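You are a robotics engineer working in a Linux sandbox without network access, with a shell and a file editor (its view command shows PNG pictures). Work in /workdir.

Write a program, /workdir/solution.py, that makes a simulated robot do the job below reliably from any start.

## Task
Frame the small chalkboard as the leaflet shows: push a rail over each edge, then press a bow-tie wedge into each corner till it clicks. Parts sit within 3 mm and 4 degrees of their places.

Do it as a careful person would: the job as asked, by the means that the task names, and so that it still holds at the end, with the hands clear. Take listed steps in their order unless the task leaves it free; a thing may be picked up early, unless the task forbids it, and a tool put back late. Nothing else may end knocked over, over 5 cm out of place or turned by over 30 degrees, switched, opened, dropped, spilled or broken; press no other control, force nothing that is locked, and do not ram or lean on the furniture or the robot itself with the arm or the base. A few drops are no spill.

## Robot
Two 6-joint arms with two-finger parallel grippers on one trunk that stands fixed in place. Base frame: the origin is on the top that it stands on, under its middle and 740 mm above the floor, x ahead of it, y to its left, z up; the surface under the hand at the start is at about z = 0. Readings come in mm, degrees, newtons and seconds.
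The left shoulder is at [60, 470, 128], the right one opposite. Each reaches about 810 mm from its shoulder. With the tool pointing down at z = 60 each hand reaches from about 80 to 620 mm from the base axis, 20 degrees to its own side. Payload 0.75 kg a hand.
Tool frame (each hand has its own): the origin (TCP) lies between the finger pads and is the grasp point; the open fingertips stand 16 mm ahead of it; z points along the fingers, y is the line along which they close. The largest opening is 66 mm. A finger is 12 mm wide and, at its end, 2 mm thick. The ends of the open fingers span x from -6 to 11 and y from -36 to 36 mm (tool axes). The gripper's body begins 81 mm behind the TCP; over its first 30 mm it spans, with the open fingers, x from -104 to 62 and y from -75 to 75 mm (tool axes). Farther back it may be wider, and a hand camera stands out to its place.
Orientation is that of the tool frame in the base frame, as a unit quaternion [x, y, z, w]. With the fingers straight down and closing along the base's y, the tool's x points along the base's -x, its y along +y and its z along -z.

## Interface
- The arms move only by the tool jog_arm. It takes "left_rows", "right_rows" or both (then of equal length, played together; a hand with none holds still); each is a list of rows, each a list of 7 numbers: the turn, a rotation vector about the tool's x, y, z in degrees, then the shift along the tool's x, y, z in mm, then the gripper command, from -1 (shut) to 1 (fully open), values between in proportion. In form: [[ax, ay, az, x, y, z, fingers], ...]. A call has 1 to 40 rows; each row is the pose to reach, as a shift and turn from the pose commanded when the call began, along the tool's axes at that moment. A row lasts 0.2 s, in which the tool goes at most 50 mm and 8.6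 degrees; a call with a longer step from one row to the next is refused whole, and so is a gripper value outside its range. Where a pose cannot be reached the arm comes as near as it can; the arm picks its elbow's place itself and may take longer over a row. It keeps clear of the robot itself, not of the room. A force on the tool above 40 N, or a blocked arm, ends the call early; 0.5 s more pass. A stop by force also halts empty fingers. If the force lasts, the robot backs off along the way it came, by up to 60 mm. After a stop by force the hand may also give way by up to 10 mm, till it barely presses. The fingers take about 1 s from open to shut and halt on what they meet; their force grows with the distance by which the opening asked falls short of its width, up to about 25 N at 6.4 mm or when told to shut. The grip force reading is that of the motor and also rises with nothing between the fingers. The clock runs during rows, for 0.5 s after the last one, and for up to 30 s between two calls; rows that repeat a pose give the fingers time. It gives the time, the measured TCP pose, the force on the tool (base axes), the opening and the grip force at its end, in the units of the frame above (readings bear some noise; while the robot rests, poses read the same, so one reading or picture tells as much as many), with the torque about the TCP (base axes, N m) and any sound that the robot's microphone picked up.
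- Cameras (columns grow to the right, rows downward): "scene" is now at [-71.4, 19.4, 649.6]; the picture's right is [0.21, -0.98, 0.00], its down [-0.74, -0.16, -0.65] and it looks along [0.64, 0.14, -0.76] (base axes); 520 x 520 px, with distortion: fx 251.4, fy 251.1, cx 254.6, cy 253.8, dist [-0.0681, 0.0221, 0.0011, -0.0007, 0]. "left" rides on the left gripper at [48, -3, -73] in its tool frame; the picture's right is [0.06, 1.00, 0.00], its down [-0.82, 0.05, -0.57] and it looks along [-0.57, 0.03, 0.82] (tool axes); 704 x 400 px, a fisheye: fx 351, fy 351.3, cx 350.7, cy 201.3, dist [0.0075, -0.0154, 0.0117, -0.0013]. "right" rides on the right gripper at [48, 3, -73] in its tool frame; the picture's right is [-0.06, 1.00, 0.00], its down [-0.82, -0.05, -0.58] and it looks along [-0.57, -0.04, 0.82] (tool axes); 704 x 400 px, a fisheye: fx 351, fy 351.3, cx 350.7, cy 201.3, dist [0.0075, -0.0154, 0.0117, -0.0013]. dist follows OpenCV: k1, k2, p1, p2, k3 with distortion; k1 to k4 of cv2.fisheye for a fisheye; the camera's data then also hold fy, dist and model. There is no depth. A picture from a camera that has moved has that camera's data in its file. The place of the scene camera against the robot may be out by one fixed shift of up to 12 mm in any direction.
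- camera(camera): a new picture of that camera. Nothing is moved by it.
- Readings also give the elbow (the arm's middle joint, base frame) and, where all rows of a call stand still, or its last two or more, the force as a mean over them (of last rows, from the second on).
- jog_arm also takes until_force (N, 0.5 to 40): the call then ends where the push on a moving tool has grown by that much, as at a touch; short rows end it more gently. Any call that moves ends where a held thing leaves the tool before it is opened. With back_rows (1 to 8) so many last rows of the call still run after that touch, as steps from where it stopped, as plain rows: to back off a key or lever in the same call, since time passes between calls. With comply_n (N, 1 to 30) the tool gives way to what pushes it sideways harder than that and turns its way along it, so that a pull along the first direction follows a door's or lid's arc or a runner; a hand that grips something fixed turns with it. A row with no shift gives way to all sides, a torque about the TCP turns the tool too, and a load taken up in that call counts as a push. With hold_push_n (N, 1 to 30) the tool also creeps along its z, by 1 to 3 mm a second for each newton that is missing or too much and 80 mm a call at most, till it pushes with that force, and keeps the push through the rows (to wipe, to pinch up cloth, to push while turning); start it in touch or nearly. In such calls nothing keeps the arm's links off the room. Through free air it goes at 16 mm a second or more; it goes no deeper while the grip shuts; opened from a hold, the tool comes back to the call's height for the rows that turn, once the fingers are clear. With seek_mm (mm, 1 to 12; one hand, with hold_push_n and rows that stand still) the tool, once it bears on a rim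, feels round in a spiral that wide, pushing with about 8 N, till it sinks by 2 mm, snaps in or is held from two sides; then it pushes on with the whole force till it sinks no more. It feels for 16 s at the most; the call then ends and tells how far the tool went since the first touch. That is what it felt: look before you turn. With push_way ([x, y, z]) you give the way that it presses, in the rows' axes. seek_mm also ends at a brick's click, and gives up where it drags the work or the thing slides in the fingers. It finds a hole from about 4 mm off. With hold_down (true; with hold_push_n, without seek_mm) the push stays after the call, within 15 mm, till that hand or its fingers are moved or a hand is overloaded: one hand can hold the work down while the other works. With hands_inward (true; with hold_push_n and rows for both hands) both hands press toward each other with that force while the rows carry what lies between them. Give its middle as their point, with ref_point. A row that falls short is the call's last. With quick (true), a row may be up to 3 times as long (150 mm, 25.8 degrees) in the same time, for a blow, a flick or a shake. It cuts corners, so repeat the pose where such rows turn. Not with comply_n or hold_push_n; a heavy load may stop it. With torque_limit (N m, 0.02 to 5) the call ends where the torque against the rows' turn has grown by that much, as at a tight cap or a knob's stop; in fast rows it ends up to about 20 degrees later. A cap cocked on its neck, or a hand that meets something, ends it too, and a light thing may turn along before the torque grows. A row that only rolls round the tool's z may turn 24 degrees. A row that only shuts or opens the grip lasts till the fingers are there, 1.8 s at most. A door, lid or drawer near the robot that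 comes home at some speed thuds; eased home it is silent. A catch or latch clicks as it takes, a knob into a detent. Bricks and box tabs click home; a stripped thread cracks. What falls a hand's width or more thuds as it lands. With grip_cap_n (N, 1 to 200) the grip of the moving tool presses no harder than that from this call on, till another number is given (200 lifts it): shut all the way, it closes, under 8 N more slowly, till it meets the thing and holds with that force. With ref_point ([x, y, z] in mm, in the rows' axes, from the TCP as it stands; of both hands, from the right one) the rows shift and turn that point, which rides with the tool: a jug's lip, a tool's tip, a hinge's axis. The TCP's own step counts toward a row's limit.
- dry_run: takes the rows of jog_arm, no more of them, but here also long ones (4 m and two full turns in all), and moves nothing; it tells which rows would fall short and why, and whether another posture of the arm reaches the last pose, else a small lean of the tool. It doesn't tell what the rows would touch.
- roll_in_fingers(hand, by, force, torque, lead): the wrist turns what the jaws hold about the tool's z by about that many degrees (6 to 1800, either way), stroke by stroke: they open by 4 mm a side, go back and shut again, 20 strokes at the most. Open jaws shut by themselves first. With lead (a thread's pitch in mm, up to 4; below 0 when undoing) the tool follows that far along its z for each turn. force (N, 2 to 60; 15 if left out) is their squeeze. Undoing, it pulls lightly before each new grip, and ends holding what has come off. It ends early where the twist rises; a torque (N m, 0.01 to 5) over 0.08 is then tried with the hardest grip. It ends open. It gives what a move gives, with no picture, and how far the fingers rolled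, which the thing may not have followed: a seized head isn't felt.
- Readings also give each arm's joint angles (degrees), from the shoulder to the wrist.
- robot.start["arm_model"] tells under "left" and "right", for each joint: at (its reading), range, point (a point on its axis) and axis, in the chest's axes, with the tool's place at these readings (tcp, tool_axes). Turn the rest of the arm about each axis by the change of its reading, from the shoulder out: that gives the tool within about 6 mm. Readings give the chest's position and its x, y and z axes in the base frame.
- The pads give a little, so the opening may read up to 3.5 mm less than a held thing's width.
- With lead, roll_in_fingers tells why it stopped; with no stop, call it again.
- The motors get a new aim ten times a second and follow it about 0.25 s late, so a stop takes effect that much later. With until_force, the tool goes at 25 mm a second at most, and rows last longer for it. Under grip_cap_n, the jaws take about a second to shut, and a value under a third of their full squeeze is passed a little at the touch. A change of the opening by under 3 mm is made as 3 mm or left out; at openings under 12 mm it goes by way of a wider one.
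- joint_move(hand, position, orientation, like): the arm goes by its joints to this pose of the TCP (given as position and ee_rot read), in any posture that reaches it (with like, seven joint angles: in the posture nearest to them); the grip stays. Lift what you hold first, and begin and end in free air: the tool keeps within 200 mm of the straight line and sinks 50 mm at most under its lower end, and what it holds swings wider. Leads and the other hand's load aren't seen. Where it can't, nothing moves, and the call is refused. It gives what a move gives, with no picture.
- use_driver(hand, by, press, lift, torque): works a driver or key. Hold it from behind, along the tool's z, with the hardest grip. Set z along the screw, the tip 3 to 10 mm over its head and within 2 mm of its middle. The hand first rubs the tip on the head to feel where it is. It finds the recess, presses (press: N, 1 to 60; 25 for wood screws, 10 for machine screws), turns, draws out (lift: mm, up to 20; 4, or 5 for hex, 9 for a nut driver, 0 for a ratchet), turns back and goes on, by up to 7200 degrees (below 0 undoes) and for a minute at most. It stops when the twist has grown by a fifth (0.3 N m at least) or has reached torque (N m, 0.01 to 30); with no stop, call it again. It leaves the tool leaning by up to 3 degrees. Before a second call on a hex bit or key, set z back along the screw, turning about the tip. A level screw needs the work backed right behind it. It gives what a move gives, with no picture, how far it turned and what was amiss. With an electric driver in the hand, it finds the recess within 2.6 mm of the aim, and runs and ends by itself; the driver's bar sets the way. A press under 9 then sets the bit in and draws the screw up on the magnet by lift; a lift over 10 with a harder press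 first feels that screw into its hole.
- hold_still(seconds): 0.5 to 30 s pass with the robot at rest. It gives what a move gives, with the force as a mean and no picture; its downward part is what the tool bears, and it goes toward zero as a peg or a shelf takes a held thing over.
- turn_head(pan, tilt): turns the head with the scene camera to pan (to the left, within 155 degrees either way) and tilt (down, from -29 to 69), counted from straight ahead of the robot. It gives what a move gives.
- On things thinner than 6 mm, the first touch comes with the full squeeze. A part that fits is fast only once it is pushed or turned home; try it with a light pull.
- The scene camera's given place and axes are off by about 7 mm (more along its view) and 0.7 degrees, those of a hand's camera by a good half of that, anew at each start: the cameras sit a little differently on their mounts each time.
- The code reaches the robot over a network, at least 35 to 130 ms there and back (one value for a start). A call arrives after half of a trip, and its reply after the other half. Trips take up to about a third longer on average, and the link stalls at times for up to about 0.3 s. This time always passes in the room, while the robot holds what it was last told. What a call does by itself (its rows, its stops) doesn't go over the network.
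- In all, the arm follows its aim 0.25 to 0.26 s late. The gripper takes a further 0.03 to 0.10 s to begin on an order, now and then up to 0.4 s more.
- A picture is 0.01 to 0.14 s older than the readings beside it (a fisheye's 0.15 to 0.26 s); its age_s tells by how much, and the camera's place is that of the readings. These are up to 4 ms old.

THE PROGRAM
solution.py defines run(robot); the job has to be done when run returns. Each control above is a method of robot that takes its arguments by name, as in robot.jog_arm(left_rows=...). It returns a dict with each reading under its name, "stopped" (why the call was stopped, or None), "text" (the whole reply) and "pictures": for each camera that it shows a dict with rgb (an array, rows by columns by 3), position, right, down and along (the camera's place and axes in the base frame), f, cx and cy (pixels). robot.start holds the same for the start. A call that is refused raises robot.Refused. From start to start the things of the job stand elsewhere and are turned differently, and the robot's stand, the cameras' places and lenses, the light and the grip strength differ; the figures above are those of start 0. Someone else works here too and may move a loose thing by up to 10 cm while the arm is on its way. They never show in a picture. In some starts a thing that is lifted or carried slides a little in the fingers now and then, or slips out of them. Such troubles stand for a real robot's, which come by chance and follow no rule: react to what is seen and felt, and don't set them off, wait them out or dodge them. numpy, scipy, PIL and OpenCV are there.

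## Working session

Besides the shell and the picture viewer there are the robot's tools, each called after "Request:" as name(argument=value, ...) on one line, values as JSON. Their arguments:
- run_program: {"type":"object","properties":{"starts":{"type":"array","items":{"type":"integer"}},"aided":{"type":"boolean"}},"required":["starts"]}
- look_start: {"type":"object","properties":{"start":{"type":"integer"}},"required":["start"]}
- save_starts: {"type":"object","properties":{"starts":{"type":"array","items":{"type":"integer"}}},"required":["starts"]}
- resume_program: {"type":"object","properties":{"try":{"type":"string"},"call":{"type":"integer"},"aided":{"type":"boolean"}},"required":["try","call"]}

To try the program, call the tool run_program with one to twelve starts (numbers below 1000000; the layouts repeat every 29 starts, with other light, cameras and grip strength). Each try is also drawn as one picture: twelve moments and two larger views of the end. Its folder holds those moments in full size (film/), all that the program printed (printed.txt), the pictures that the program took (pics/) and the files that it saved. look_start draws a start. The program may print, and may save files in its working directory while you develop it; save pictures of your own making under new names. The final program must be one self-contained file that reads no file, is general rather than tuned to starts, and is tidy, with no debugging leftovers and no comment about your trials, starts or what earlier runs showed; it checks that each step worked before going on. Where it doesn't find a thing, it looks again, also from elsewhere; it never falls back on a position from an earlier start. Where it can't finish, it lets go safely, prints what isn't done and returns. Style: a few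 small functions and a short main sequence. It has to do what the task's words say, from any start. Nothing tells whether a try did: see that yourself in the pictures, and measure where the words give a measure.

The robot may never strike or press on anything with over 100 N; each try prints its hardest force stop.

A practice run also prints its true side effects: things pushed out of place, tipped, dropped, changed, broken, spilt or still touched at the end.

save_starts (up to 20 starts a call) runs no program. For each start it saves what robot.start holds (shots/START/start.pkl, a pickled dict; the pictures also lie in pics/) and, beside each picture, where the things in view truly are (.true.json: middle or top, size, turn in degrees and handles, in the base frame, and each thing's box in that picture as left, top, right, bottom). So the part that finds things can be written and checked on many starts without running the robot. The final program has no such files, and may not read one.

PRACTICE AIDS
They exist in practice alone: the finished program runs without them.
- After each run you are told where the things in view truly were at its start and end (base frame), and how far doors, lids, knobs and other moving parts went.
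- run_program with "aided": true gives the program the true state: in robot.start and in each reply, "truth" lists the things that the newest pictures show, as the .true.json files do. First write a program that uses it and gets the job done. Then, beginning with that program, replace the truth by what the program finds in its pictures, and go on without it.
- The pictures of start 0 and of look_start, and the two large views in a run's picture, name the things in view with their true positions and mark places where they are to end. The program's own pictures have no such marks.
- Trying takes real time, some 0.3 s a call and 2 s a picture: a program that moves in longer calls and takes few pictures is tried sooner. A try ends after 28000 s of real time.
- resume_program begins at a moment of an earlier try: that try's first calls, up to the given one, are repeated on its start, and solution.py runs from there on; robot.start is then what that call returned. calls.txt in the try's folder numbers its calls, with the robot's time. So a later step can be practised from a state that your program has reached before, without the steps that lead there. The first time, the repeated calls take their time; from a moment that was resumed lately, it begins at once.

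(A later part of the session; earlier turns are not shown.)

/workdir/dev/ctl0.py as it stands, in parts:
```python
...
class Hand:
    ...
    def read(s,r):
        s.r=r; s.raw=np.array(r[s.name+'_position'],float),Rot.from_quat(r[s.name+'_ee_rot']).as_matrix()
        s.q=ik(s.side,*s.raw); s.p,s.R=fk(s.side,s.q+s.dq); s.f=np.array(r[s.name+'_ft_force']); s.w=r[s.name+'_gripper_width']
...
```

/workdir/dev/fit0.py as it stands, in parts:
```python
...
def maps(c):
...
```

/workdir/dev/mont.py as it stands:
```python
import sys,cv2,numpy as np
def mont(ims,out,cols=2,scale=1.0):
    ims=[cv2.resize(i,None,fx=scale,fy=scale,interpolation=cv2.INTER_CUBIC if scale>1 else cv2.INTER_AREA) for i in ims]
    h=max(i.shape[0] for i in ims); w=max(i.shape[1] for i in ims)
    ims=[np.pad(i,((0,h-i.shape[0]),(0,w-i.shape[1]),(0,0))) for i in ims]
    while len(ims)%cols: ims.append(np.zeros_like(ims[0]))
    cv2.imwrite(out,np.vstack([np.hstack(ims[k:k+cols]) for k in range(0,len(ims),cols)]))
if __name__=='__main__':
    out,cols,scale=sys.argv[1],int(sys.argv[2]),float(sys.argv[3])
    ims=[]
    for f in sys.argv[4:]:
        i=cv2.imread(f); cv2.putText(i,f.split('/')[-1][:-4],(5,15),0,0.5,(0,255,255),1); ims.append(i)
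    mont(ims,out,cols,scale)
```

```bash
mkdir -p /workdir/src; cd /workdir/src; cat > a_geometry.py <<'EOF'
"""Frames the chalkboard: four rails over its edges, then a wedge into each corner.

The head camera finds the parts. Each hand camera calibrates its arm on the board and
measures every part again before and after it is touched. The left hand assembles; the
right hand only brings over what the left cannot reach. Units: mm, degrees, newtons.
"""
import itertools

import cv2
import numpy as np
from scipy.linalg import block_diag
from scipy.ndimage import distance_transform_edt, gaussian_filter1d
from scipy.spatial import ConvexHull
from scipy.spatial.transform import Rotation


class Trouble(Exception):
    """A step did not work."""


# ---------------------------------------------------------------- geometry

def turn(vector):
    return cv2.Rodrigues(np.radians(np.asarray(vector, float)))[0]


def rotvec(R):
    return Rotation.from_matrix(R).as_rotvec(degrees=True)


def rx(a):
    return turn([a, 0, 0])


def ry(a):
    return turn([0, a, 0])


def rz(a):
    return turn([0, 0, a])


def wrap(a, period=360):
    return (a + period / 2) % period - period / 2


def bearing(v):
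    return np.degrees(np.arctan2(v[1], v[0]))


def norm(v):
    return np.linalg.norm(v, axis=-1)


def on_mat(pose, z=0.0):
    """The point at height z over a pose (x, y, yaw)."""
    return np.array([pose[0], pose[1], z])


def shifted(pose, x, y, yaw=0.0):
    """The pose that lies at (x, y, yaw) as seen from the given one."""
    return pose + rz(pose[2]) @ [x, y, yaw]


def relative(pose, to):
    x, y, yaw = rz(-to[2]) @ (pose - to)
    return np.array([x, y, wrap(yaw)])


UP = np.array([0.0, 0.0, 1.0])
DOWN = np.diag([-1.0, 1.0, -1.0])
SHOULDER = np.array([60.0, 470.0, 128.0])
UPPER_ARM = np.array([59.55, 0.0, 300.04])
FOREARM, HAND = 300.0, 199.75
FLANGE = ry(-90) @ DOWN


def forward(side, q):
    """Tool position and axes at the joint angles q; side is 1 (left) or -1."""
    base = rz(-side * q[0])
    fore = base @ ry(q[1] + q[2] - 90)
    R = fore @ rx(-side * q[3]) @ ry(q[4]) @ rx(-side * q[5]) @ FLANGE
    wrist = SHOULDER * [1, side, 1] + base @ ry(q[1]) @ UPPER_ARM + FOREARM * fore[:, 0]
    return wrist + HAND * R[:, 2], R


def inverse(side, p, R):
    """Joint angles for a tool pose; beyond its reach the arm is stretched out."""
    d = p - HAND * R[:, 2] - SHOULDER * [1, side, 1]
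    upper = norm(UPPER_ARM)
    span = min(norm(d), upper + FOREARM - 1e-6)
    crank = np.arctan2(UPPER_ARM[0], UPPER_ARM[2])
    lift = np.arccos((upper**2 + span**2 - FOREARM**2) / (2 * upper * span))
    bend = np.arccos((upper**2 + FOREARM**2 - span**2) / (2 * upper * FOREARM))
    q2, q3 = np.degrees([np.arctan2(norm(d[:2]), d[2]) - lift - crank, np.pi - bend + crank])
    M = (rz(bearing(d)) @ ry(q2 + q3 - 90)).T @ R @ FLANGE.T
    return np.array([-side * bearing(d), q2, q3, -side * bearing([-M[2, 0], M[1, 0]]),
                     np.degrees(np.arccos(M[0, 0])), -side * bearing([M[0, 2], M[0, 1]])])


EOF
cat > b_shapes.py <<'EOF'
# ---------------------------------------------------------------- shapes

class Shape:
    """Points along the edges of a thing made of convex pieces, to be fitted to pictures."""

    def __init__(self, material, pieces, spacing, footprint=None, rims=()):
        self.material, self.footprint = material, footprint
        self.height = np.max(np.vstack(pieces)[:, 2])
        edges = []
        for corners in map(np.array, pieces):
            hull = ConvexHull(corners)
            faces = hull.equations[:, :3]
            for i, k in itertools.product(range(len(faces)), range(3)):
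                j = hull.neighbors[i, k]
                if j > i and faces[i] @ faces[j] < 0.9999:
                    edges.append((*corners[np.delete(hull.simplices[i], k)], faces[i], faces[j], False))
        for rim in map(np.array, rims):
            for a, b in zip(rim, rim[1:]):
                inward = rim.mean(0) - (a + b) / 2
                edges.append((a, b, UP, inward / norm(inward) - UP, True))
        rows = []
        for a, b, *rest in edges:
            n = max(1, int(norm(b - a) / (2 if rest[-1] else spacing)))
            rows += [(a + (b - a) * (k + 0.5) / n, (b - a) / norm(b - a), *rest) for k in range(n)]
        self.points, self.along, self.face, self.next_face, self.is_rim = map(np.array, zip(*rows))

    def outline(self, eye):
        """Which of the points lie on a contour as seen from eye."""
        sight = eye - self.points
        return self.is_rim | ((sight * self.face).sum(1) * (sight * self.next_face).sum(1) < 0)


def pocket_rim(end):
    """Rim of the dovetail half in the mitre at one end (1 or -1) of a rail."""
    mitre = np.array([92.0, 0.0, 135.0])
    return [[end * x, y, 22] for x, y, _ in
            (shifted(mitre, *corner) for corner in [(5.5, 0), (9.5, 14.5), (-9.5, 14.5), (-5.5, 0)])]


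def finger_tip(sign, width):
    """Corners of the last 30 mm of a finger, in the tool frame."""
    return [[x, sign * (width / 2 + y), z]
            for xs, ys, z in [((9.1, -0.8), (-0.56, 1.06), 16), ((14.4, -14.1), (3.56, 16.5), -14)]
            for x in xs for y in ys]


RAIL_PROFILE = [(-18, 0), (18, 0), (18, 19), (15, 22), (-16.5, 22), (-18, 20.5)]
BOARD = Shape('slate', [list(itertools.product((-80, 80), (-80, 80), (6, 10)))], 5,
              [(-80, -80), (80, -80), (80, 80), (-80, 80)])
RAIL = Shape('brown', [[(end * (92 - y), y, z) for end in (-1, 1) for y, z in RAIL_PROFILE]], 4,
             [(-110, -18), (110, -18), (74, 18), (-74, 18)], [pocket_rim(1), pocket_rim(-1)])
WEDGE = Shape('brown', [[(end * x, sign * y, z) for x, y in ((0, 5), (14, 9)) for sign in (-1, 1)
                         for z in (0, 14)] for end in (-1, 1)], 2,
              [(-14, -9), (0, -5), (14, -9), (14, 9), (0, 5), (-14, 9)])
FINGERS = Shape('slate', [finger_tip(sign, 66) for sign in (-1, 1)], 2)


EOF
cat > c_pictures.py <<'EOF'
# ---------------------------------------------------------------- pictures

def above(value, limit, softness):
    return 0.5 + 0.5 * np.tanh((value - limit) / (2 * softness))


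def sample(image, uv):
    uv = uv.astype(np.float32)
    return cv2.remap(image, uv[..., 0], uv[..., 1], cv2.INTER_LINEAR, borderValue=np.nan)


class Picture:
    """A picture with its lens and a map (0 to 1) for each material."""

    def __init__(self, data):
        self.data = data
        self.R = np.array([data['right'], data['down'], data['along']], float).T
        self.R = Rotation.from_matrix(self.R).as_matrix()
        self.p = np.array(data['position'], float)
        self.rgb = cv2.GaussianBlur(data['rgb'].astype(np.float32), (0, 0), 0.7) + 4
        r, g, b = np.log(self.rgb).transpose(2, 0, 1)
        green = (r - g < -0.08) & (b < g) & (g > 3.8)
        if green.sum() < 500:
            green[:] = True
        red, blue, light = (v - np.median(v[green]) for v in (r - g, b - g, g))
        brown = above(red, 0.25, 0.035)
        self.maps = {
            'light': light,
            'mat': above(-red, -0.09, 0.02),
            'brown': brown,
            'wood': brown * above(-blue, 0.17, 0.03),
            'walnut': above(red, 0.22, 0.03) * above(blue, -0.2, 0.03) * above(-light, 0.35, 0.08),
            'slate': above(red, 0.08, 0.02) * above(blue, 0.03, 0.03) * above(-light, 0.25, 0.06)}

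    def pixels(self, X):
        """Pixels of points given in the camera's frame."""
        d, k = self.data, self.data['dist']
        x, y, z = np.moveaxis(X, -1, 0)
        if d['model'] == 'fisheye':
            r = np.hypot(x, y) + 1e-9
            t = np.arctan2(r, z)
            gain = t * np.polyval([*k[::-1], 1], t * t) / r
            u, v = x * gain, y * gain
        else:
            x, y = x / np.maximum(z, 1), y / np.maximum(z, 1)
            r2 = x * x + y * y
            gain = np.polyval([k[4], k[1], k[0], 1], r2)
            u = x * gain + 2 * k[2] * x * y + k[3] * (r2 + 2 * x * x)
            v = y * gain + 2 * k[3] * x * y + k[2] * (r2 + 2 * y * y)
        return np.stack([u * d['f'] + d['cx'], v * d['fy'] + d['cy']], -1)

    def hide(self, points, margin):
        """Marks the hull of points (camera's frame) as not seen."""
        hull = cv2.convexHull(np.int32(np.round(self.pixels(points))))
        for image in self.maps.values():
            cv2.fillConvexPoly(image, hull, np.nan)
            cv2.polylines(image, [hull], True, np.nan, 2 * margin)

    def from_above(self, material, grid, z):
        """A material's map over a grid of places at height z; NaN where it is not seen."""
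        points = np.dstack([grid, np.full(grid.shape[:2], z)])
        return sample(self.maps[material], self.pixels((points - self.p) @ self.R))

    def edges(self, shape, R, t, reach):
        """Finds the contour of a shape at (R, t) within reach pixels.

        Gives the shape's points, their pixels and normals, and how many could have been seen."""
        i = shape.outline(-R.T @ t) & (~shape.is_rim | (reach <= 6))
        X = shape.points[i] @ R.T + t
        uv = self.pixels(X)
        normal = (self.pixels(X + 0.1 * shape.along[i] @ R.T) - uv)[:, ::-1] * [1, -1]
        outward = self.pixels(X + 0.1 * (shape.face + shape.next_face)[i] @ R.T) - uv
        normal *= (np.sign((normal * outward).sum(1)) / (norm(normal) + 1e-9))[:, None]
        s = np.arange(-reach - 3, reach + 3.1, 0.5)
        lines = uv[:, None] + normal[:, None] * s[:, None]
        profile = np.where(shape.is_rim[i, None], 2 * sample(self.maps['light'], lines),
                           sample(self.maps[shape.material], lines))
        drop = -7.5 * gaussian_filter1d(profile, 2.5, order=1, mode='nearest', truncate=2.4)
        in_view = np.isfinite(drop[:, len(s) // 2]).sum()
        drop = np.nan_to_num(drop)
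        rows, columns = np.arange(len(uv)), np.arange(len(s))
        k = np.argmax(drop * np.exp(-0.5 * (s / reach)**2) * (abs(s) <= reach), 1)
        colours = np.nan_to_num(sample(self.rgb, lines))
        slope = norm(gaussian_filter1d(colours, 1.2, axis=1, order=1, mode='nearest'))
        peak = np.argmax(slope * (abs(columns - k[:, None]) <= 3), 1).clip(1, len(s) - 2)
        a, b, c = (slope[rows, peak + step] for step in (-1, 0, 1))
        found = (drop[rows, k] > 0.3) & (b >= a) & (b >= c)
        offset = s[peak] + 0.25 * (a - c) / np.minimum(a - 2 * b + c, -1e-6)
        return shape.points[i][found], (uv + normal * offset[:, None])[found], normal[found], in_view


def fit(picture, placed, x0, cov, reach):
    """Refines the estimate (x0, cov) till the shapes placed(x) = [(shape, R, t)] match the picture.

    Gives the new estimate and, for each shape, the share of its contour that fits."""
    x0, prior = np.append(x0, 0.0), np.linalg.inv(block_diag(cov, 0.25))
    x = x0.copy()
    for reach in [r for r in (36, 24, 16, 10, 6, 4, 3, 2) if r <= reach]:
        edges = [picture.edges(*thing, reach) for thing in placed(x[:-1])]

        def misses(x):
            return [((picture.pixels(P @ R.T + t) - uv) * normal).sum(1) + x[-1]
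                    for (_, R, t), (P, uv, normal, _) in zip(placed(x[:-1]), edges)]

        miss = np.concatenate(misses(x))
        J = np.array([np.concatenate(misses(x + step)) - miss for step in 0.01 * np.eye(len(x))]).T / 0.01
        scale, start = max(0.5, reach / 6), x
        for _ in range(8):
            weighted = J.T / (1 + ((miss + J @ (x - start)) / scale)**2) / (2.5 * scale)**2
            information = prior + weighted @ J
            x = start + np.linalg.solve(information, prior @ (x0 - start) - weighted @ miss)
    shares = [(abs(miss) < 1.2).sum() / max(found[3], 20) for miss, found in zip(misses(x), edges)]
    return x[:-1], np.linalg.inv(information)[:-1, :-1], shares


def grid_around(centre, radius, cell):
    steps = np.arange(-(radius // cell), radius // cell + 1) * cell
    return np.stack(np.meshgrid(centre[0] + steps, centre[1] + steps), -1)


def stencil(shape, yaw, cell, grow=0.0):
    """Top view of a shape, grown by some mm, as a small map."""
    half = int((norm(np.array(shape.footprint)).max() + 14) / cell)
    image = np.zeros((8 * half + 4, 8 * half + 4), np.float32)
    corners = np.int32((np.array(shape.footprint) @ rz(yaw)[:2, :2].T * 4 / cell + 4 * half + 1.5) * 16)
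    cv2.fillPoly(image, [corners], 1, shift=4)
    if grow:
        cv2.polylines(image, [corners], True, 1, int(8 * grow / cell), shift=4)
    return cv2.resize(image, None, fx=0.25, fy=0.25, interpolation=cv2.INTER_AREA)


def search(picture, shape, centre, radius, yaws=None, count=1, cell=2.0):
    """The places within radius of centre where a shape matches best, as (score, pose)."""
    material, heights, period, step = {BOARD: ('slate', [10], 90, 3), RAIL: ('brown', [1, 11, 20], 360, 3),
                                       WEDGE: ('walnut', [3, 12], 180, 12)}[shape]
    grid = grid_around(centre, radius + norm(np.array(shape.footprint)).max() + 14, cell)
    solid = np.min([picture.from_above(material, grid, z) for z in heights], 0)
    if shape is BOARD:
        solid = np.maximum(solid, 1 - picture.from_above('mat', grid, 10) - picture.from_above('brown', grid, 10))
    solid = np.nan_to_num(solid - 0.5)
    best, best_yaw = np.full(solid.shape, -1.0), np.zeros(solid.shape)
    for yaw in np.arange(*(yaws or (0, period)), step):
        inside = stencil(shape, yaw, cell)
        ring = stencil(shape, yaw, cell, 9) - inside
        score = cv2.filter2D(solid, -1, inside / inside.sum() - ring / ring.sum())
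        best_yaw[score > best] = yaw
        best = np.maximum(best, score)
    best[norm(grid - centre[:2]) > radius] = -1
    found = []
    for _ in range(count):
        at = np.unravel_index(best.argmax(), best.shape)
        pose = np.append(grid[at], best_yaw[at])
        found.append((best[at], pose))
        best[covered(grid, shape, pose, 16)] = -1
    return found


def covered(points, shape, pose, margin):
    """Which of the points (x, y) lie within a margin of the box round a shape."""
    local = (points[..., :2] - pose[:2]) @ rz(pose[2])[:2, :2]
    return (abs(local) <= np.max(np.abs(shape.footprint), 0) + margin).all(-1)


EOF
cd ../dev; cat > lib.py <<'EOF'
import glob,json,pickle,os,sys
for f in sorted(glob.glob('/workdir/src/[a-y]_*.py')): exec(compile(open(f).read(),f,'exec'))
np.set_printoptions(precision=2,suppress=True,linewidth=200)
def load(f):
    j=json.load(open(f[:-4]+'.json')); j['rgb']=cv2.imread(f)[...,::-1].copy(); return j
EOF
cat > t14.py <<'EOF'
from lib import *
import time
for s in range(29):
    st=pickle.load(open(f'../shots/{s}/start.pkl','rb')); T=json.load(open(f'../shots/{s}/pics/000_scene.true.json'))['things']
    t0=time.time(); P=Picture(st['pictures']['scene']); out=[]
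    for shape,nm,n,per,off in((BOARD,'chalk',2,90,0),(RAIL,'grooved',5,360,0),(WEDGE,'wedge',6,180,45)):
        tr=np.array([[*t['centre'][:2],t['yaw']+off] for t in T if nm in t['name']]+[[9999,0,0]])
        o=''
        for sc,p in search(P,shape,np.array([330,170.]),520,count=n,cell=3):
            k=norm(tr[:,:2]-p[:2]).argmin(); d=norm(tr[k,:2]-p[:2])
            o+=' %.2f'%sc+(':%d/%d'%(d,wrap(p[2]-tr[k,2],per)) if d<35 else 'x')
        out.append(o)
    print(s,'|'.join(out))
print(time.time()-t0)
EOF
python3 t14.py
```

```text
0  0.73:6/0 0.39x| 0.82:7/0 0.81:9/0 0.81:7/-1 0.78:8/0 0.52x| 0.58:9/3 0.42:12/5 0.41x 0.40x 0.36x 0.34x
1  0.77:12/0 0.43x| 0.81:14/1 0.80:18/2 0.79:13/1 0.78:13/0 0.40x| 0.57:15/-6 0.44:16/6 0.41:10/7 0.40x 0.35x 0.34x
2  0.74:5/0 0.40x| 0.81:5/0 0.79:5/-1 0.76:5/0 0.75:4/0 0.42x| 0.51:7/-3 0.40x 0.37:6/7 0.36x 0.35x 0.34x
3  0.76:8/0 0.40x| 0.82:8/1 0.81:3/-2 0.80:14/1 0.80:4/1 0.42x| 0.55:7/-2 0.42x 0.39:7/-9 0.38:5/3 0.36x 0.33x
4  0.73:19/0 0.40x| 0.80:17/0 0.79:13/-1 0.77:13/2 0.75:15/-1 0.30x| 0.53:17/-8 0.49:20/-2 0.46:13/2 0.45x 0.43x 0.41x
5  0.74x 0.41x| 0.84:11/2 0.81:16/1 0.80:20/0 0.78:16/0 0.47x| 0.53:15/4 0.39x 0.33:25/-9 0.31:31/-1 0.28x 0.27x
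6  0.73:18/0 0.35x| 0.79:20/-3 0.78:19/-2 0.76:14/0 0.76:12/0 0.44x| 0.43:24/-1 0.41x 0.39:19/3 0.39x 0.38:13/10 0.38x
7  0.74:15/0 0.42x| 0.81:16/-1 0.80:15/1 0.78:20/1 0.54:15/-1 0.53x| 0.62:15/-4 0.47:13/4 0.40x 0.37x 0.34x 0.32x
8  0.75:12/0 0.41x| 0.82:18/1 0.81:17/1 0.67:9/2 0.66:11/3 0.42x| 0.49:14/-2 0.49x 0.41x 0.39:14/-1 0.38:10/12 0.37:19/-16
9  0.78x 0.41x| 0.81:2/0 0.80:8/0 0.79:8/-1 0.79:5/1 0.41x| 0.55:8/8 0.52:5/5 0.50:4/-5 0.49:5/-1 0.41x 0.36x
10  0.74:12/0 0.40x| 0.80:9/0 0.80:6/1 0.79:12/1 0.79:7/1 0.41x| 0.41x 0.41:10/10 0.41x 0.40:9/1 0.38x 0.36x
11  0.76:24/0 0.41x| 0.81:18/-1 0.80:24/1 0.80:19/-1 0.78:15/-1 0.43x| 0.54:18/-4 0.43:18/1 0.42x 0.40:23/15 0.37x 0.36:20/-3
12  0.75:6/0 0.41x| 0.81:5/1 0.80:6/0 0.78:5/-1 0.77:5/0 0.42x| 0.46:13/-4 0.41x 0.38:10/-7 0.35x 0.35x 0.34x
13  0.73:3/0 0.41x| 0.80:2/-2 0.79:6/-1 0.78:12/2 0.74:1/-2 0.40x| 0.53:3/-2 0.48:3/3 0.48:5/6 0.41x 0.40x 0.38x
14  0.77:17/0 0.42x| 0.81:16/0 0.80:13/1 0.79:19/-1 0.78:9/-1 0.41x| 0.47x 0.46x 0.45:13/-7 0.43x 0.38x 0.38:17/4
15  0.76:23/0 0.39x| 0.80:19/0 0.79:23/-1 0.78:21/1 0.76:24/0 0.44x| 0.45:20/-12 0.42:19/2 0.41x 0.38x 0.35x 0.32x
16  0.74:23/0 0.38x| 0.82:26/0 0.80:27/1 0.78:27/0 0.77:30/0 0.42x| 0.46:27/-7 0.44x 0.40x 0.34x 0.34x 0.34x
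17  0.70:3/3 0.42x| 0.78:8/2 0.77:4/1 0.67:5/0 0.66:5/0 0.39x| 0.46x 0.39:6/3 0.39x 0.36x 0.35x 0.35:4/-1
18  0.70:8/0 0.39x| 0.79:3/1 0.78:3/1 0.77:9/1 0.76:8/-1 0.40x| 0.52:11/-10 0.38x 0.38x 0.38x 0.37x 0.36x
19  0.74:8/0 0.38x| 0.83:7/0 0.82:6/1 0.81:5/0 0.80:5/1 0.42x| 0.40x 0.39:3/-10 0.35:4/-1 0.35:7/-5 0.32x 0.32x
20  0.73:1/0 0.34x| 0.83:8/0 0.82:3/0 0.82:6/-1 0.80:4/2 0.41x| 0.54:4/-1 0.43:3/5 0.41:8/-14 0.40x 0.31x 0.30x
21  0.76:5/0 0.37x| 0.79:8/0 0.79:9/0 0.75:5/0 0.73:9/-1 0.41x| 0.51:5/-1 0.43x 0.41x 0.41x 0.40:10/7 0.39:8/-5
22  0.75:18/0 0.41x| 0.82:11/1 0.82:12/1 0.79:15/-1 0.65:20/0 0.44x| 0.48:13/7 0.37:13/-2 0.33x 0.32x 0.31x 0.31x
23  0.77:8/0 0.40x| 0.83:9/-1 0.82:12/0 0.81:7/0 0.80:10/-1 0.41x| 0.56:6/6 0.51:5/-2 0.50x 0.45:11/7 0.41x 0.35:15/-7
24  0.70:15/0 0.39x| 0.82:19/1 0.81:15/0 0.78:19/3 0.77:12/0 0.29x| 0.53:13/-12 0.47:13/-1 0.46x 0.42:13/2 0.37x 0.35x
25  0.75x 0.39x| 0.80:6/0 0.79:10/-1 0.78:7/-1 0.77:11/-1 0.42x| 0.49:4/5 0.46x 0.40x 0.39x 0.38x 0.38x
26  0.73:18/0 0.39x| 0.79:13/0 0.78:13/0 0.78:14/-1 0.75:18/0 0.47x| 0.56x 0.44:14/6 0.39x 0.39x 0.36x 0.35x
27  0.77:6/0 0.40x| 0.83:10/-1 0.81:8/-1 0.78:11/1 0.73:6/2 0.39x| 0.48:11/2 0.47x 0.45:6/12 0.42:7/6 0.41x 0.41:12/6
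28  0.72:9/0 0.40x| 0.81:16/0 0.79:3/0 0.78:20/-1 0.77:2/-1 0.43x| 0.56:9/4 0.49:13/-2 0.49:22/4 0.42:3/0 0.41x 0.36x
1.839845895767212
```

```bash
cd /workdir/dev; cat > t15.py <<'EOF'
from lib import *
from mont import mont
ims=[]
for s in (5,14,17,26):
    st=pickle.load(open(f'../shots/{s}/start.pkl','rb')); T=json.load(open(f'../shots/{s}/pics/000_scene.true.json'))['things']
    P=Picture(st['pictures']['scene']); im=cv2.resize(st['pictures']['scene']['rgb'][...,::-1].copy(),None,fx=2,fy=2,interpolation=cv2.INTER_CUBIC)
    for sc,p in search(P,WEDGE,np.array([330,170.]),520,count=6,cell=3):
        u=np.int32(P.pixels((on_mat(p,7)-P.p)@P.R)*2); cv2.circle(im,u,16,(0,255,255),1); cv2.putText(im,'%.2f'%sc,u+[16,0],0,.45,(0,255,255))
    ims.append(im[330:850,100:1000])
mont(ims,'m1.png',2)
EOF
python3 t15.py
```

```text
(no output)
```

View /workdir/dev/m1.png

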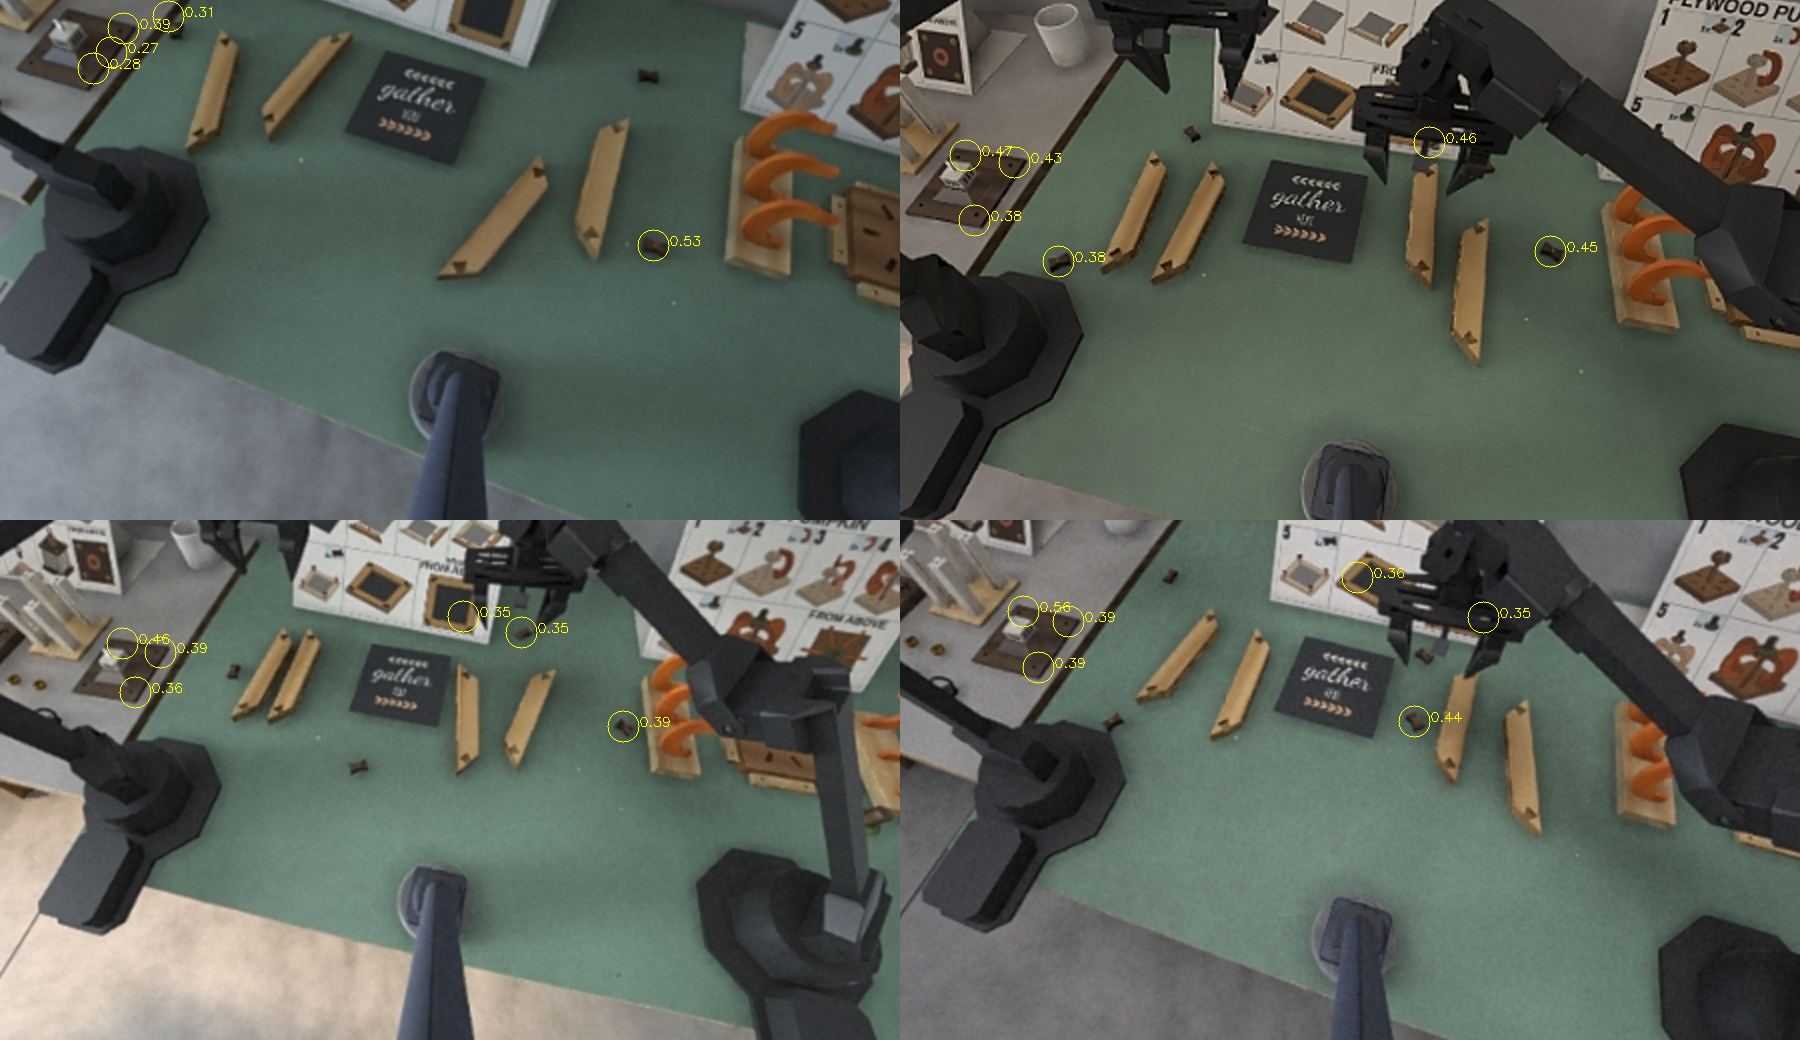

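```bash
cd /workdir/dev; python3 - <<'EOF'
f='../src/c_pictures.py'; s=open(f).read()
s=s.replace("""'walnut': above(red, 0.22, 0.03) * above(blue, -0.2, 0.03) * above(-light, 0.35, 0.08),""","""'walnut': above(red - blue, 0.17, 0.03) * above(blue, -0.22, 0.03) * above(-light, 0.3, 0.07),""")
s=s.replace("""    if shape is BOARD:
        solid = np.maximum(solid, 1 - picture.from_above('mat', grid, 10) - picture.from_above('brown', grid, 10))
    solid = np.nan_to_num(solid - 0.5)
""","""    bare = np.max([picture.from_above('mat', grid, z) for z in heights], 0)
    solid, bare = np.nan_to_num(solid - 0.5), np.nan_to_num(bare - 0.5)
""")
s=s.replace("""cv2.filter2D(solid, -1, inside / inside.sum() - ring / ring.sum())""","""cv2.filter2D(solid, -1, inside / inside.sum()) + cv2.filter2D(bare, -1, ring / ring.sum())""")
open(f,'w').write(s)
EOF
python3 t14.py
```

```text
0  0.63:6/0 0.36x| 0.45:9/0 0.44:7/-1 0.42:7/0 0.33:8/0 0.19x| 0.63:9/3 0.55:12/5 0.45:12/-1 0.42:13/-5 -0.00x -0.00x
1  0.66:12/0 0.40x| 0.47:14/1 0.42:12/-1 0.41:13/1 0.37:10/-180 0.24x| 0.59:15/-6 0.54:16/6 0.44:12/7 0.43:13/3 -0.00x -0.00x
2  0.63:5/0 0.38x| 0.45:5/0 0.43:5/-1 0.30:5/-3 0.29:5/-180 0.25x| 0.53:7/-3 0.48:7/0 0.45:6/7 0.39:8/-16 0.00x 0.00x
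3  0.65:8/0 0.36x| 0.51:8/1 0.49:6/1 0.49:9/1 0.41:4/1 0.29x| 0.57:7/-2 0.53:7/-9 0.44:2/3 0.33:3/8 -0.00x -0.00x
4  0.62:19/0 0.39x| 0.42:13/-1 0.39:21/0 0.37:25/-1 0.31:14/-1 0.14x| 0.53:13/2 0.51:20/-2 0.51:12/-2 0.50:17/4 -0.00x -0.00x
5  0.61x 0.37x| 0.55:11/2 0.47:16/1 0.46:20/0 0.39:16/0 0.26x| 0.57:15/4 0.46:20/-7 0.45:24/3 0.20:23/-13 -0.00x -0.00x
6  0.63:18/0 0.35x| 0.48:20/-3 0.46:13/0 0.44:22/1 0.35:22/-180 0.28x| 0.54:21/-1 0.48:13/10 0.48:19/3 0.39:10/1 -0.00x -0.00x
7  0.63:15/0 0.39x| 0.48:16/-1 0.47:15/1 0.45:21/1 0.25x 0.14:33/-1| 0.64:15/-4 0.56:16/4 0.42:18/1 0.36:20/-4 -0.00x -0.00x
8  0.68:12/0 0.38x| 0.49:16/1 0.45:18/1 0.37:15/-1 0.33:12/3 0.19x| 0.54:14/-2 0.47:10/0 0.46:17/8 0.45:14/-1 -0.00x -0.00x
9  0.67x 0.38x| 0.49:8/-1 0.48:5/0 0.45:2/0 0.38:3/1 0.26x| 0.61:8/8 0.53:5/5 0.53:5/-1 0.52:4/-5 -0.00x -0.00x
10  0.63:12/0 0.39x| 0.41:9/0 0.41:6/1 0.39:12/1 0.35:10/-2 0.23x| 0.53:10/-2 0.50:9/-11 0.44:9/-4 0.36:10/7 0.01x -0.00x
11  0.68:24/0 0.38x| 0.57:18/-1 0.55:24/1 0.52:15/-1 0.52:19/-1 0.29x| 0.59:18/-4 0.55:23/3 0.50:18/1 0.47:20/-3 -0.00x -0.00x
12  0.64:6/0 0.40x| 0.46:5/1 0.43:6/0 0.40:8/-1 0.32:5/0 0.25x| 0.48:10/-4 0.46:10/5 0.34:8/1 0.25:5/0 -0.00x -0.01x
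13  0.62:3/0 0.38x| 0.46:3/1 0.36:6/-1 0.36:7/179 0.35:20/-176 0.23x| 0.61:3/-2 0.57:7/6 0.55:3/3 0.41:10/-1 0.00x -0.00x
14  0.70:17/0 0.39x| 0.52:9/-1 0.51:16/0 0.50:19/-1 0.47:19/1 0.26x| 0.56:13/-7 0.46:21/0 0.43:17/4 0.04:21/-10 -0.00x -0.00x
15  0.65:23/0 0.36x| 0.45:19/0 0.43:21/2 0.35:26/0 0.35:21/-179 0.26x| 0.53:19/14 0.53:20/0 0.38:24/-3 0.35:26/-4 -0.00x -0.00x
16  0.65:23/0 0.37x| 0.47:26/0 0.43:27/1 0.38:25/-180 0.35:27/0 0.12x| 0.56:27/-7 0.39:23/-8 0.32:29/-11 0.30:30/20 0.07x -0.00x
17  0.59:3/3 0.40x| 0.38:4/1 0.37:5/-1 0.28:11/3 0.28:3/0 0.21x| 0.45:6/3 0.42:4/-1 0.39:9/2 0.38:7/3 0.02x 0.01x
18  0.59:8/0 0.40x| 0.37:13/-179 0.37:12/1 0.33:0/-179 0.33:17/-1 0.19x| 0.59:11/2 0.47:2/-6 0.41:1/4 0.39:7/-2 0.05x 0.04x
19  0.62:8/0 0.37x| 0.50:5/0 0.49:6/1 0.49:7/0 0.47:5/1 0.25x| 0.50:7/7 0.46:4/-1 0.45:3/2 0.35:6/-4 -0.00x -0.00x
20  0.64:1/0 0.32x| 0.57:8/0 0.54:6/-1 0.47:3/0 0.36:4/2 0.29x| 0.62:4/-1 0.51:8/-2 0.31:3/5 0.07:4/13 -0.00x -0.00x
21  0.64:5/0 0.35x| 0.41:8/0 0.36:3/0 0.33:12/-4 0.32:7/0 0.23x| 0.60:5/-1 0.53:8/-5 0.52:11/-2 0.44:8/7 0.00x -0.00x
22  0.63:18/0 0.35x| 0.55:11/1 0.53:12/1 0.49:15/-1 0.28x 0.26x| 0.55:13/-5 0.51:15/10 0.47:14/2 0.36:12/3 -0.00x -0.00x
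23  0.68:8/0 0.36x| 0.55:6/0 0.54:9/-1 0.54:10/-1 0.48:12/0 0.27x| 0.63:6/-6 0.57:9/-2 0.45:11/7 0.37:15/5 -0.00x -0.00x
24  0.58:15/0 0.37x| 0.44:15/0 0.42:17/-179 0.41:5/0 0.35:14/0 0.10x| 0.62:13/0 0.51:13/-1 0.48:13/2 0.34:23/2 0.11x -0.00x
25  0.64x 0.38x| 0.50:3/0 0.45:11/-1 0.42:4/2 0.42:10/-1 0.26x| 0.54:4/5 0.47:5/-3 0.43:17/0 0.41:13/2 -0.00x -0.00x
26  0.62:18/0 0.38x| 0.52:13/0 0.50:15/0 0.48:14/-1 0.44:18/0 0.26x| 0.53:14/6 0.43:26/1 0.35:18/-1 0.34:18/6 0.03x 0.00x
27  0.67:6/0 0.38x| 0.56:10/-1 0.50:8/-1 0.46:8/1 0.40:19/2 0.25x| 0.58:9/6 0.55:6/0 0.48:12/6 0.36:11/-10 -0.00x -0.01x
28  0.62:9/0 0.35x| 0.45:18/0 0.44:28/-1 0.38:1/-180 0.37:2/179 0.16x| 0.61:9/4 0.54:22/4 0.49:13/-2 0.42:3/0 -0.00x -0.00x
3.5071070194244385
```

```bash
cd /workdir/dev; python3 - <<'EOF'
f='../src/c_pictures.py'; s=open(f).read()
s=s.replace("""    bare = np.max([picture.from_above('mat', grid, z) for z in heights], 0)
""","""    bare = np.max([picture.from_above('mat', grid, z) for z in heights], 0) if shape is WEDGE else 1 - solid
""")
open(f,'w').write(s)
EOF
cd ../src; cat > d_world.py <<'EOF'
# ---------------------------------------------------------------- what is known

class World:
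    """One joint estimate of the arms' errors and of the parts' poses (x, y, yaw)."""

    def __init__(self, robot):
        self.robot, self.x, self.cov = robot, np.zeros(0), np.zeros((0, 0))

    def add(self, values, sigmas):
        self.x = np.append(self.x, values)
        self.cov = block_diag(self.cov, np.diag(np.square(sigmas)))
        return slice(len(self.x) - len(values), len(self.x))


class Part:
    def __init__(self, world, shape, pose):
        self.world, self.shape = world, shape
        self.slot = world.add(pose, [6.0, 6.0, 4.0 if shape is not WEDGE else 20.0])

    @property
    def pose(self):
        return self.world.x[self.slot].copy()

    def put(self, pose, sigma):
        """Forgets where the part was: it is now about at pose."""
        world = self.world
        world.x[self.slot] = pose
        world.cov[self.slot, :] = world.cov[:, self.slot] = 0
        self.loosen(sigma)

    def loosen(self, sigma):
        """Allows for the part to have moved a little."""
        self.world.cov[self.slot, self.slot] += np.diag([1, 1, 4 if self.shape is WEDGE else 0.25]) * sigma**2


EOF
cat > e_arm.py <<'EOF'
# ---------------------------------------------------------------- arms

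class Arm:
    """An arm with its camera. Poses are true ones: the readings plus the calibrated errors."""

    def __init__(self, world, name):
        self.world, self.robot, self.name = world, world.robot, name
        self.side = 1 if name == 'left' else -1
        # Errors of the six joints, of the shoulder's place, and of the camera's place and axes.
        self.slot = world.add(np.zeros(14), [2.0] * 6 + [10.0] * 2 + [3.0] * 3 + [0.5] * 3)
        self.grip, self.trim = 1.0, np.zeros((2, 6))
        self.read(self.robot.start)
        self.command = self.reading
        picture = Picture(self.robot.start['pictures'][name])
        p, R = self.reading
        self.mount = np.array([47.6, -2.9 * self.side, -73.1]), R.T @ picture.R

    def read(self, reply):
        self.reply = reply
        self.reading = (np.array(reply[self.name + '_position'], float),
                        Rotation.from_quat(reply[self.name + '_ee_rot']).as_matrix())
        self.q = inverse(self.side, *self.reading)
        self.width = reply[self.name + '_gripper_width']
        self.force = np.array(reply[self.name + '_ft_force'], float)

    def pose(self, x=None):
        errors = (self.world.x if x is None else x)[self.slot]
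        p, R = forward(self.side, self.q + errors[:6])
        return p + on_mat(errors[6:]), R

    def joints(self, p, R):
        """The joint readings at which the tool is truly at this pose."""
        errors = self.world.x[self.slot]
        return inverse(self.side, p - on_mat(errors[6:]), R) - errors[:6]

    def camera_in_hand(self, x=None):
        errors = (self.world.x if x is None else x)[self.slot]
        return self.mount[0] + errors[8:11], turn(errors[11:]) @ self.mount[1]

    def camera(self, x=None):
        (p, R), (t, M) = self.pose(x), self.camera_in_hand(x)
        return p + R @ t, R @ M

    def picture(self, data=None):
        """A picture from the hand with the fingers masked."""
        picture = Picture(data or self.robot.camera(camera=self.name)['pictures'][self.name])
        picture.p, picture.R = self.camera()
        t, M = self.camera_in_hand()
        for sign in (-1, 1):
            h = self.width / 2
            root = [(x, sign * (h + y), z) for x, y, z in
                    [(18, 27, -30), (27, 60, -42), (36, 150, -50), (-40, 150, -50), (-30, 7, -50), (-20, 9, -70)]]
            picture.hide((np.array(finger_tip(sign, self.width) + root) - t) @ M, 4)
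        return picture

    def measure(self, picture, parts, reach):
        """Fits parts to a picture. Where the fit is good, the parts and the arm are known better after it."""
        world, n = self.world, len(self.world.x)

        def placed(x):
            p, R = self.camera(x)
            p, R = p + x[n:n + 3], turn(x[n + 3:]) @ R
            return [(part.shape, R.T @ rz(x[part.slot][2]), R.T @ (on_mat(x[part.slot]) - p)) for part in parts]

        jitter = np.diag(np.square([0.4] * 3 + [0.1] * 3))
        x, cov, shares = fit(picture, placed, np.append(world.x, np.zeros(6)), block_diag(world.cov, jitter), reach)
        good = shares[0] > 0.5
        if good:
            world.x, world.cov = x[:n], cov[:n, :n]
        return good

    def find_fingers(self, pictures):
        """Calibrates the camera's place on the hand by the open fingertips."""
        world = self.world
        picture = Picture({**pictures[0], 'rgb': np.max([data['rgb'] for data in pictures], 0)})

        def placed(x):
            t, M = self.camera_in_hand(x)
            return [(FINGERS, M.T, M.T @ (x[-3:] - t))]

        x, cov, shares = fit(picture, placed, np.append(world.x, np.zeros(3)),
                             block_diag(world.cov, 0.1 * np.eye(3)), 36)
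        if shares[0] > 0.3:
            world.x, world.cov = x[:-3], cov[:-3, :-3]
        return shares[0] > 0.3


EOF
cd ../dev; cat >> lib.py <<'EOF'
class FakeRobot:
    def __init__(s,start): s.start=start
def overlay(picture,things,sc=1,gamma=.7):
    im=np.uint8(255*(picture.data['rgb'][...,::-1]/255.)**gamma); im=cv2.resize(im,None,fx=sc,fy=sc,interpolation=cv2.INTER_CUBIC)
    for shape,R,t in things:
        for u in picture.pixels(shape.points[shape.outline(-R.T@t)]@R.T+t):
            if np.isfinite(u).all() and abs(u).max()<2000: cv2.circle(im,np.int32(((u+.5)*sc-.5)*16),12,(0,0,255),-1,cv2.LINE_AA,4)
    m=cv2.resize(np.uint8(np.isnan(picture.maps['mat'])),None,fx=sc,fy=sc,interpolation=cv2.INTER_NEAREST); im[m>0,0]=np.minimum(im[m>0,0].astype(int)+70,255)
    return im
def seen(arm,parts):
    p,R=arm.camera(); return [(a.shape,R.T@rz(a.pose[2]),R.T@(on_mat(a.pose)-p)) for a in parts]
_fit=fit
def fit(*a):
    global LAST
    LAST=_fit(*a); return LAST
EOF
cat > t16.py <<'EOF'
from lib import *
import lib,time
from mont import mont
L=pickle.load(open('../runs/005_start0/log.pkl','rb')); st=pickle.load(open('../shots/0/start.pkl','rb'))
W=World(FakeRobot(st)); A=Arm(W,'left'); B=Part(W,BOARD,[363,120,0.])
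print(rotvec(A.mount[1]))
pics=[l[2]['pictures']['left'] for l in L if l[1]=='left']
print(A.find_fingers([st['pictures']['left']]+pics[:1]),lib.LAST[2],W.x[8:14])
ims=[]
for k,l in enumerate([l for l in L if l[1]=='left']):
    A.read(l[3]); t0=time.time(); P=A.picture(l[2]['pictures']['left'])
    if k==0:
        (sc,p),=search(P,BOARD,B.pose,70); print(sc,p)
    ok=A.measure(P,[B],36 if k<3 else 10)
    if k<12 or k%6==0: print(k,ok,np.round(lib.LAST[2],2),W.x,lib.LAST[0][-6:],round(time.time()-t0,2))
    if k in (0,4,7,11): ims.append(overlay(P,seen(A,[B])))
print(np.sqrt(np.diag(W.cov)))
L=pickle.load(open('../runs/008_start0/log.pkl','rb'))
Ra=Part(W,RAIL,[245,272,-3.]); Ra.loosen(10)
for l in L[:2]:
    A.read(l[3]); P=A.picture(l[2]['pictures']['left']); print(search(P,RAIL,Ra.pose,50),A.measure(P,[Ra],24),np.round(lib.LAST[2],2),W.x,lib.LAST[0][-6:],A.pose()[0]); ims.append(overlay(P,seen(A,[Ra])))
A.read(L[2][3]); ims.append(overlay(A.picture(L[2][2]['pictures']['left']),[]))
A.read(L[8][3]); ims.append(overlay(A.picture(L[8][2]['pictures']['left']),[]))
A.q=inverse(1,np.array([202.8,88.4,16.3]),Rotation.from_quat([-0.003,0.999,-0.036,0.009]).as_matrix()); p,R=A.pose(); print('touch',p+R@[4,0,16])
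mont(ims,'m1.png',2)
EOF
python3 t16.py
```

```text
Traceback (most recent call last):
  File "/workdir/dev/t16.py", line 4, in <module>
    L=pickle.load(open('../runs/005_start0/log.pkl','rb')); st=pickle.load(open('../shots/0/start.pkl','rb'))
                  ~~~~^^^^^^^^^^^^^^^^^^^^^^^^^^^^^^^^^^^
FileNotFoundError: [Errno 2] No such file or directory: '../runs/005_start0/log.pkl'
```

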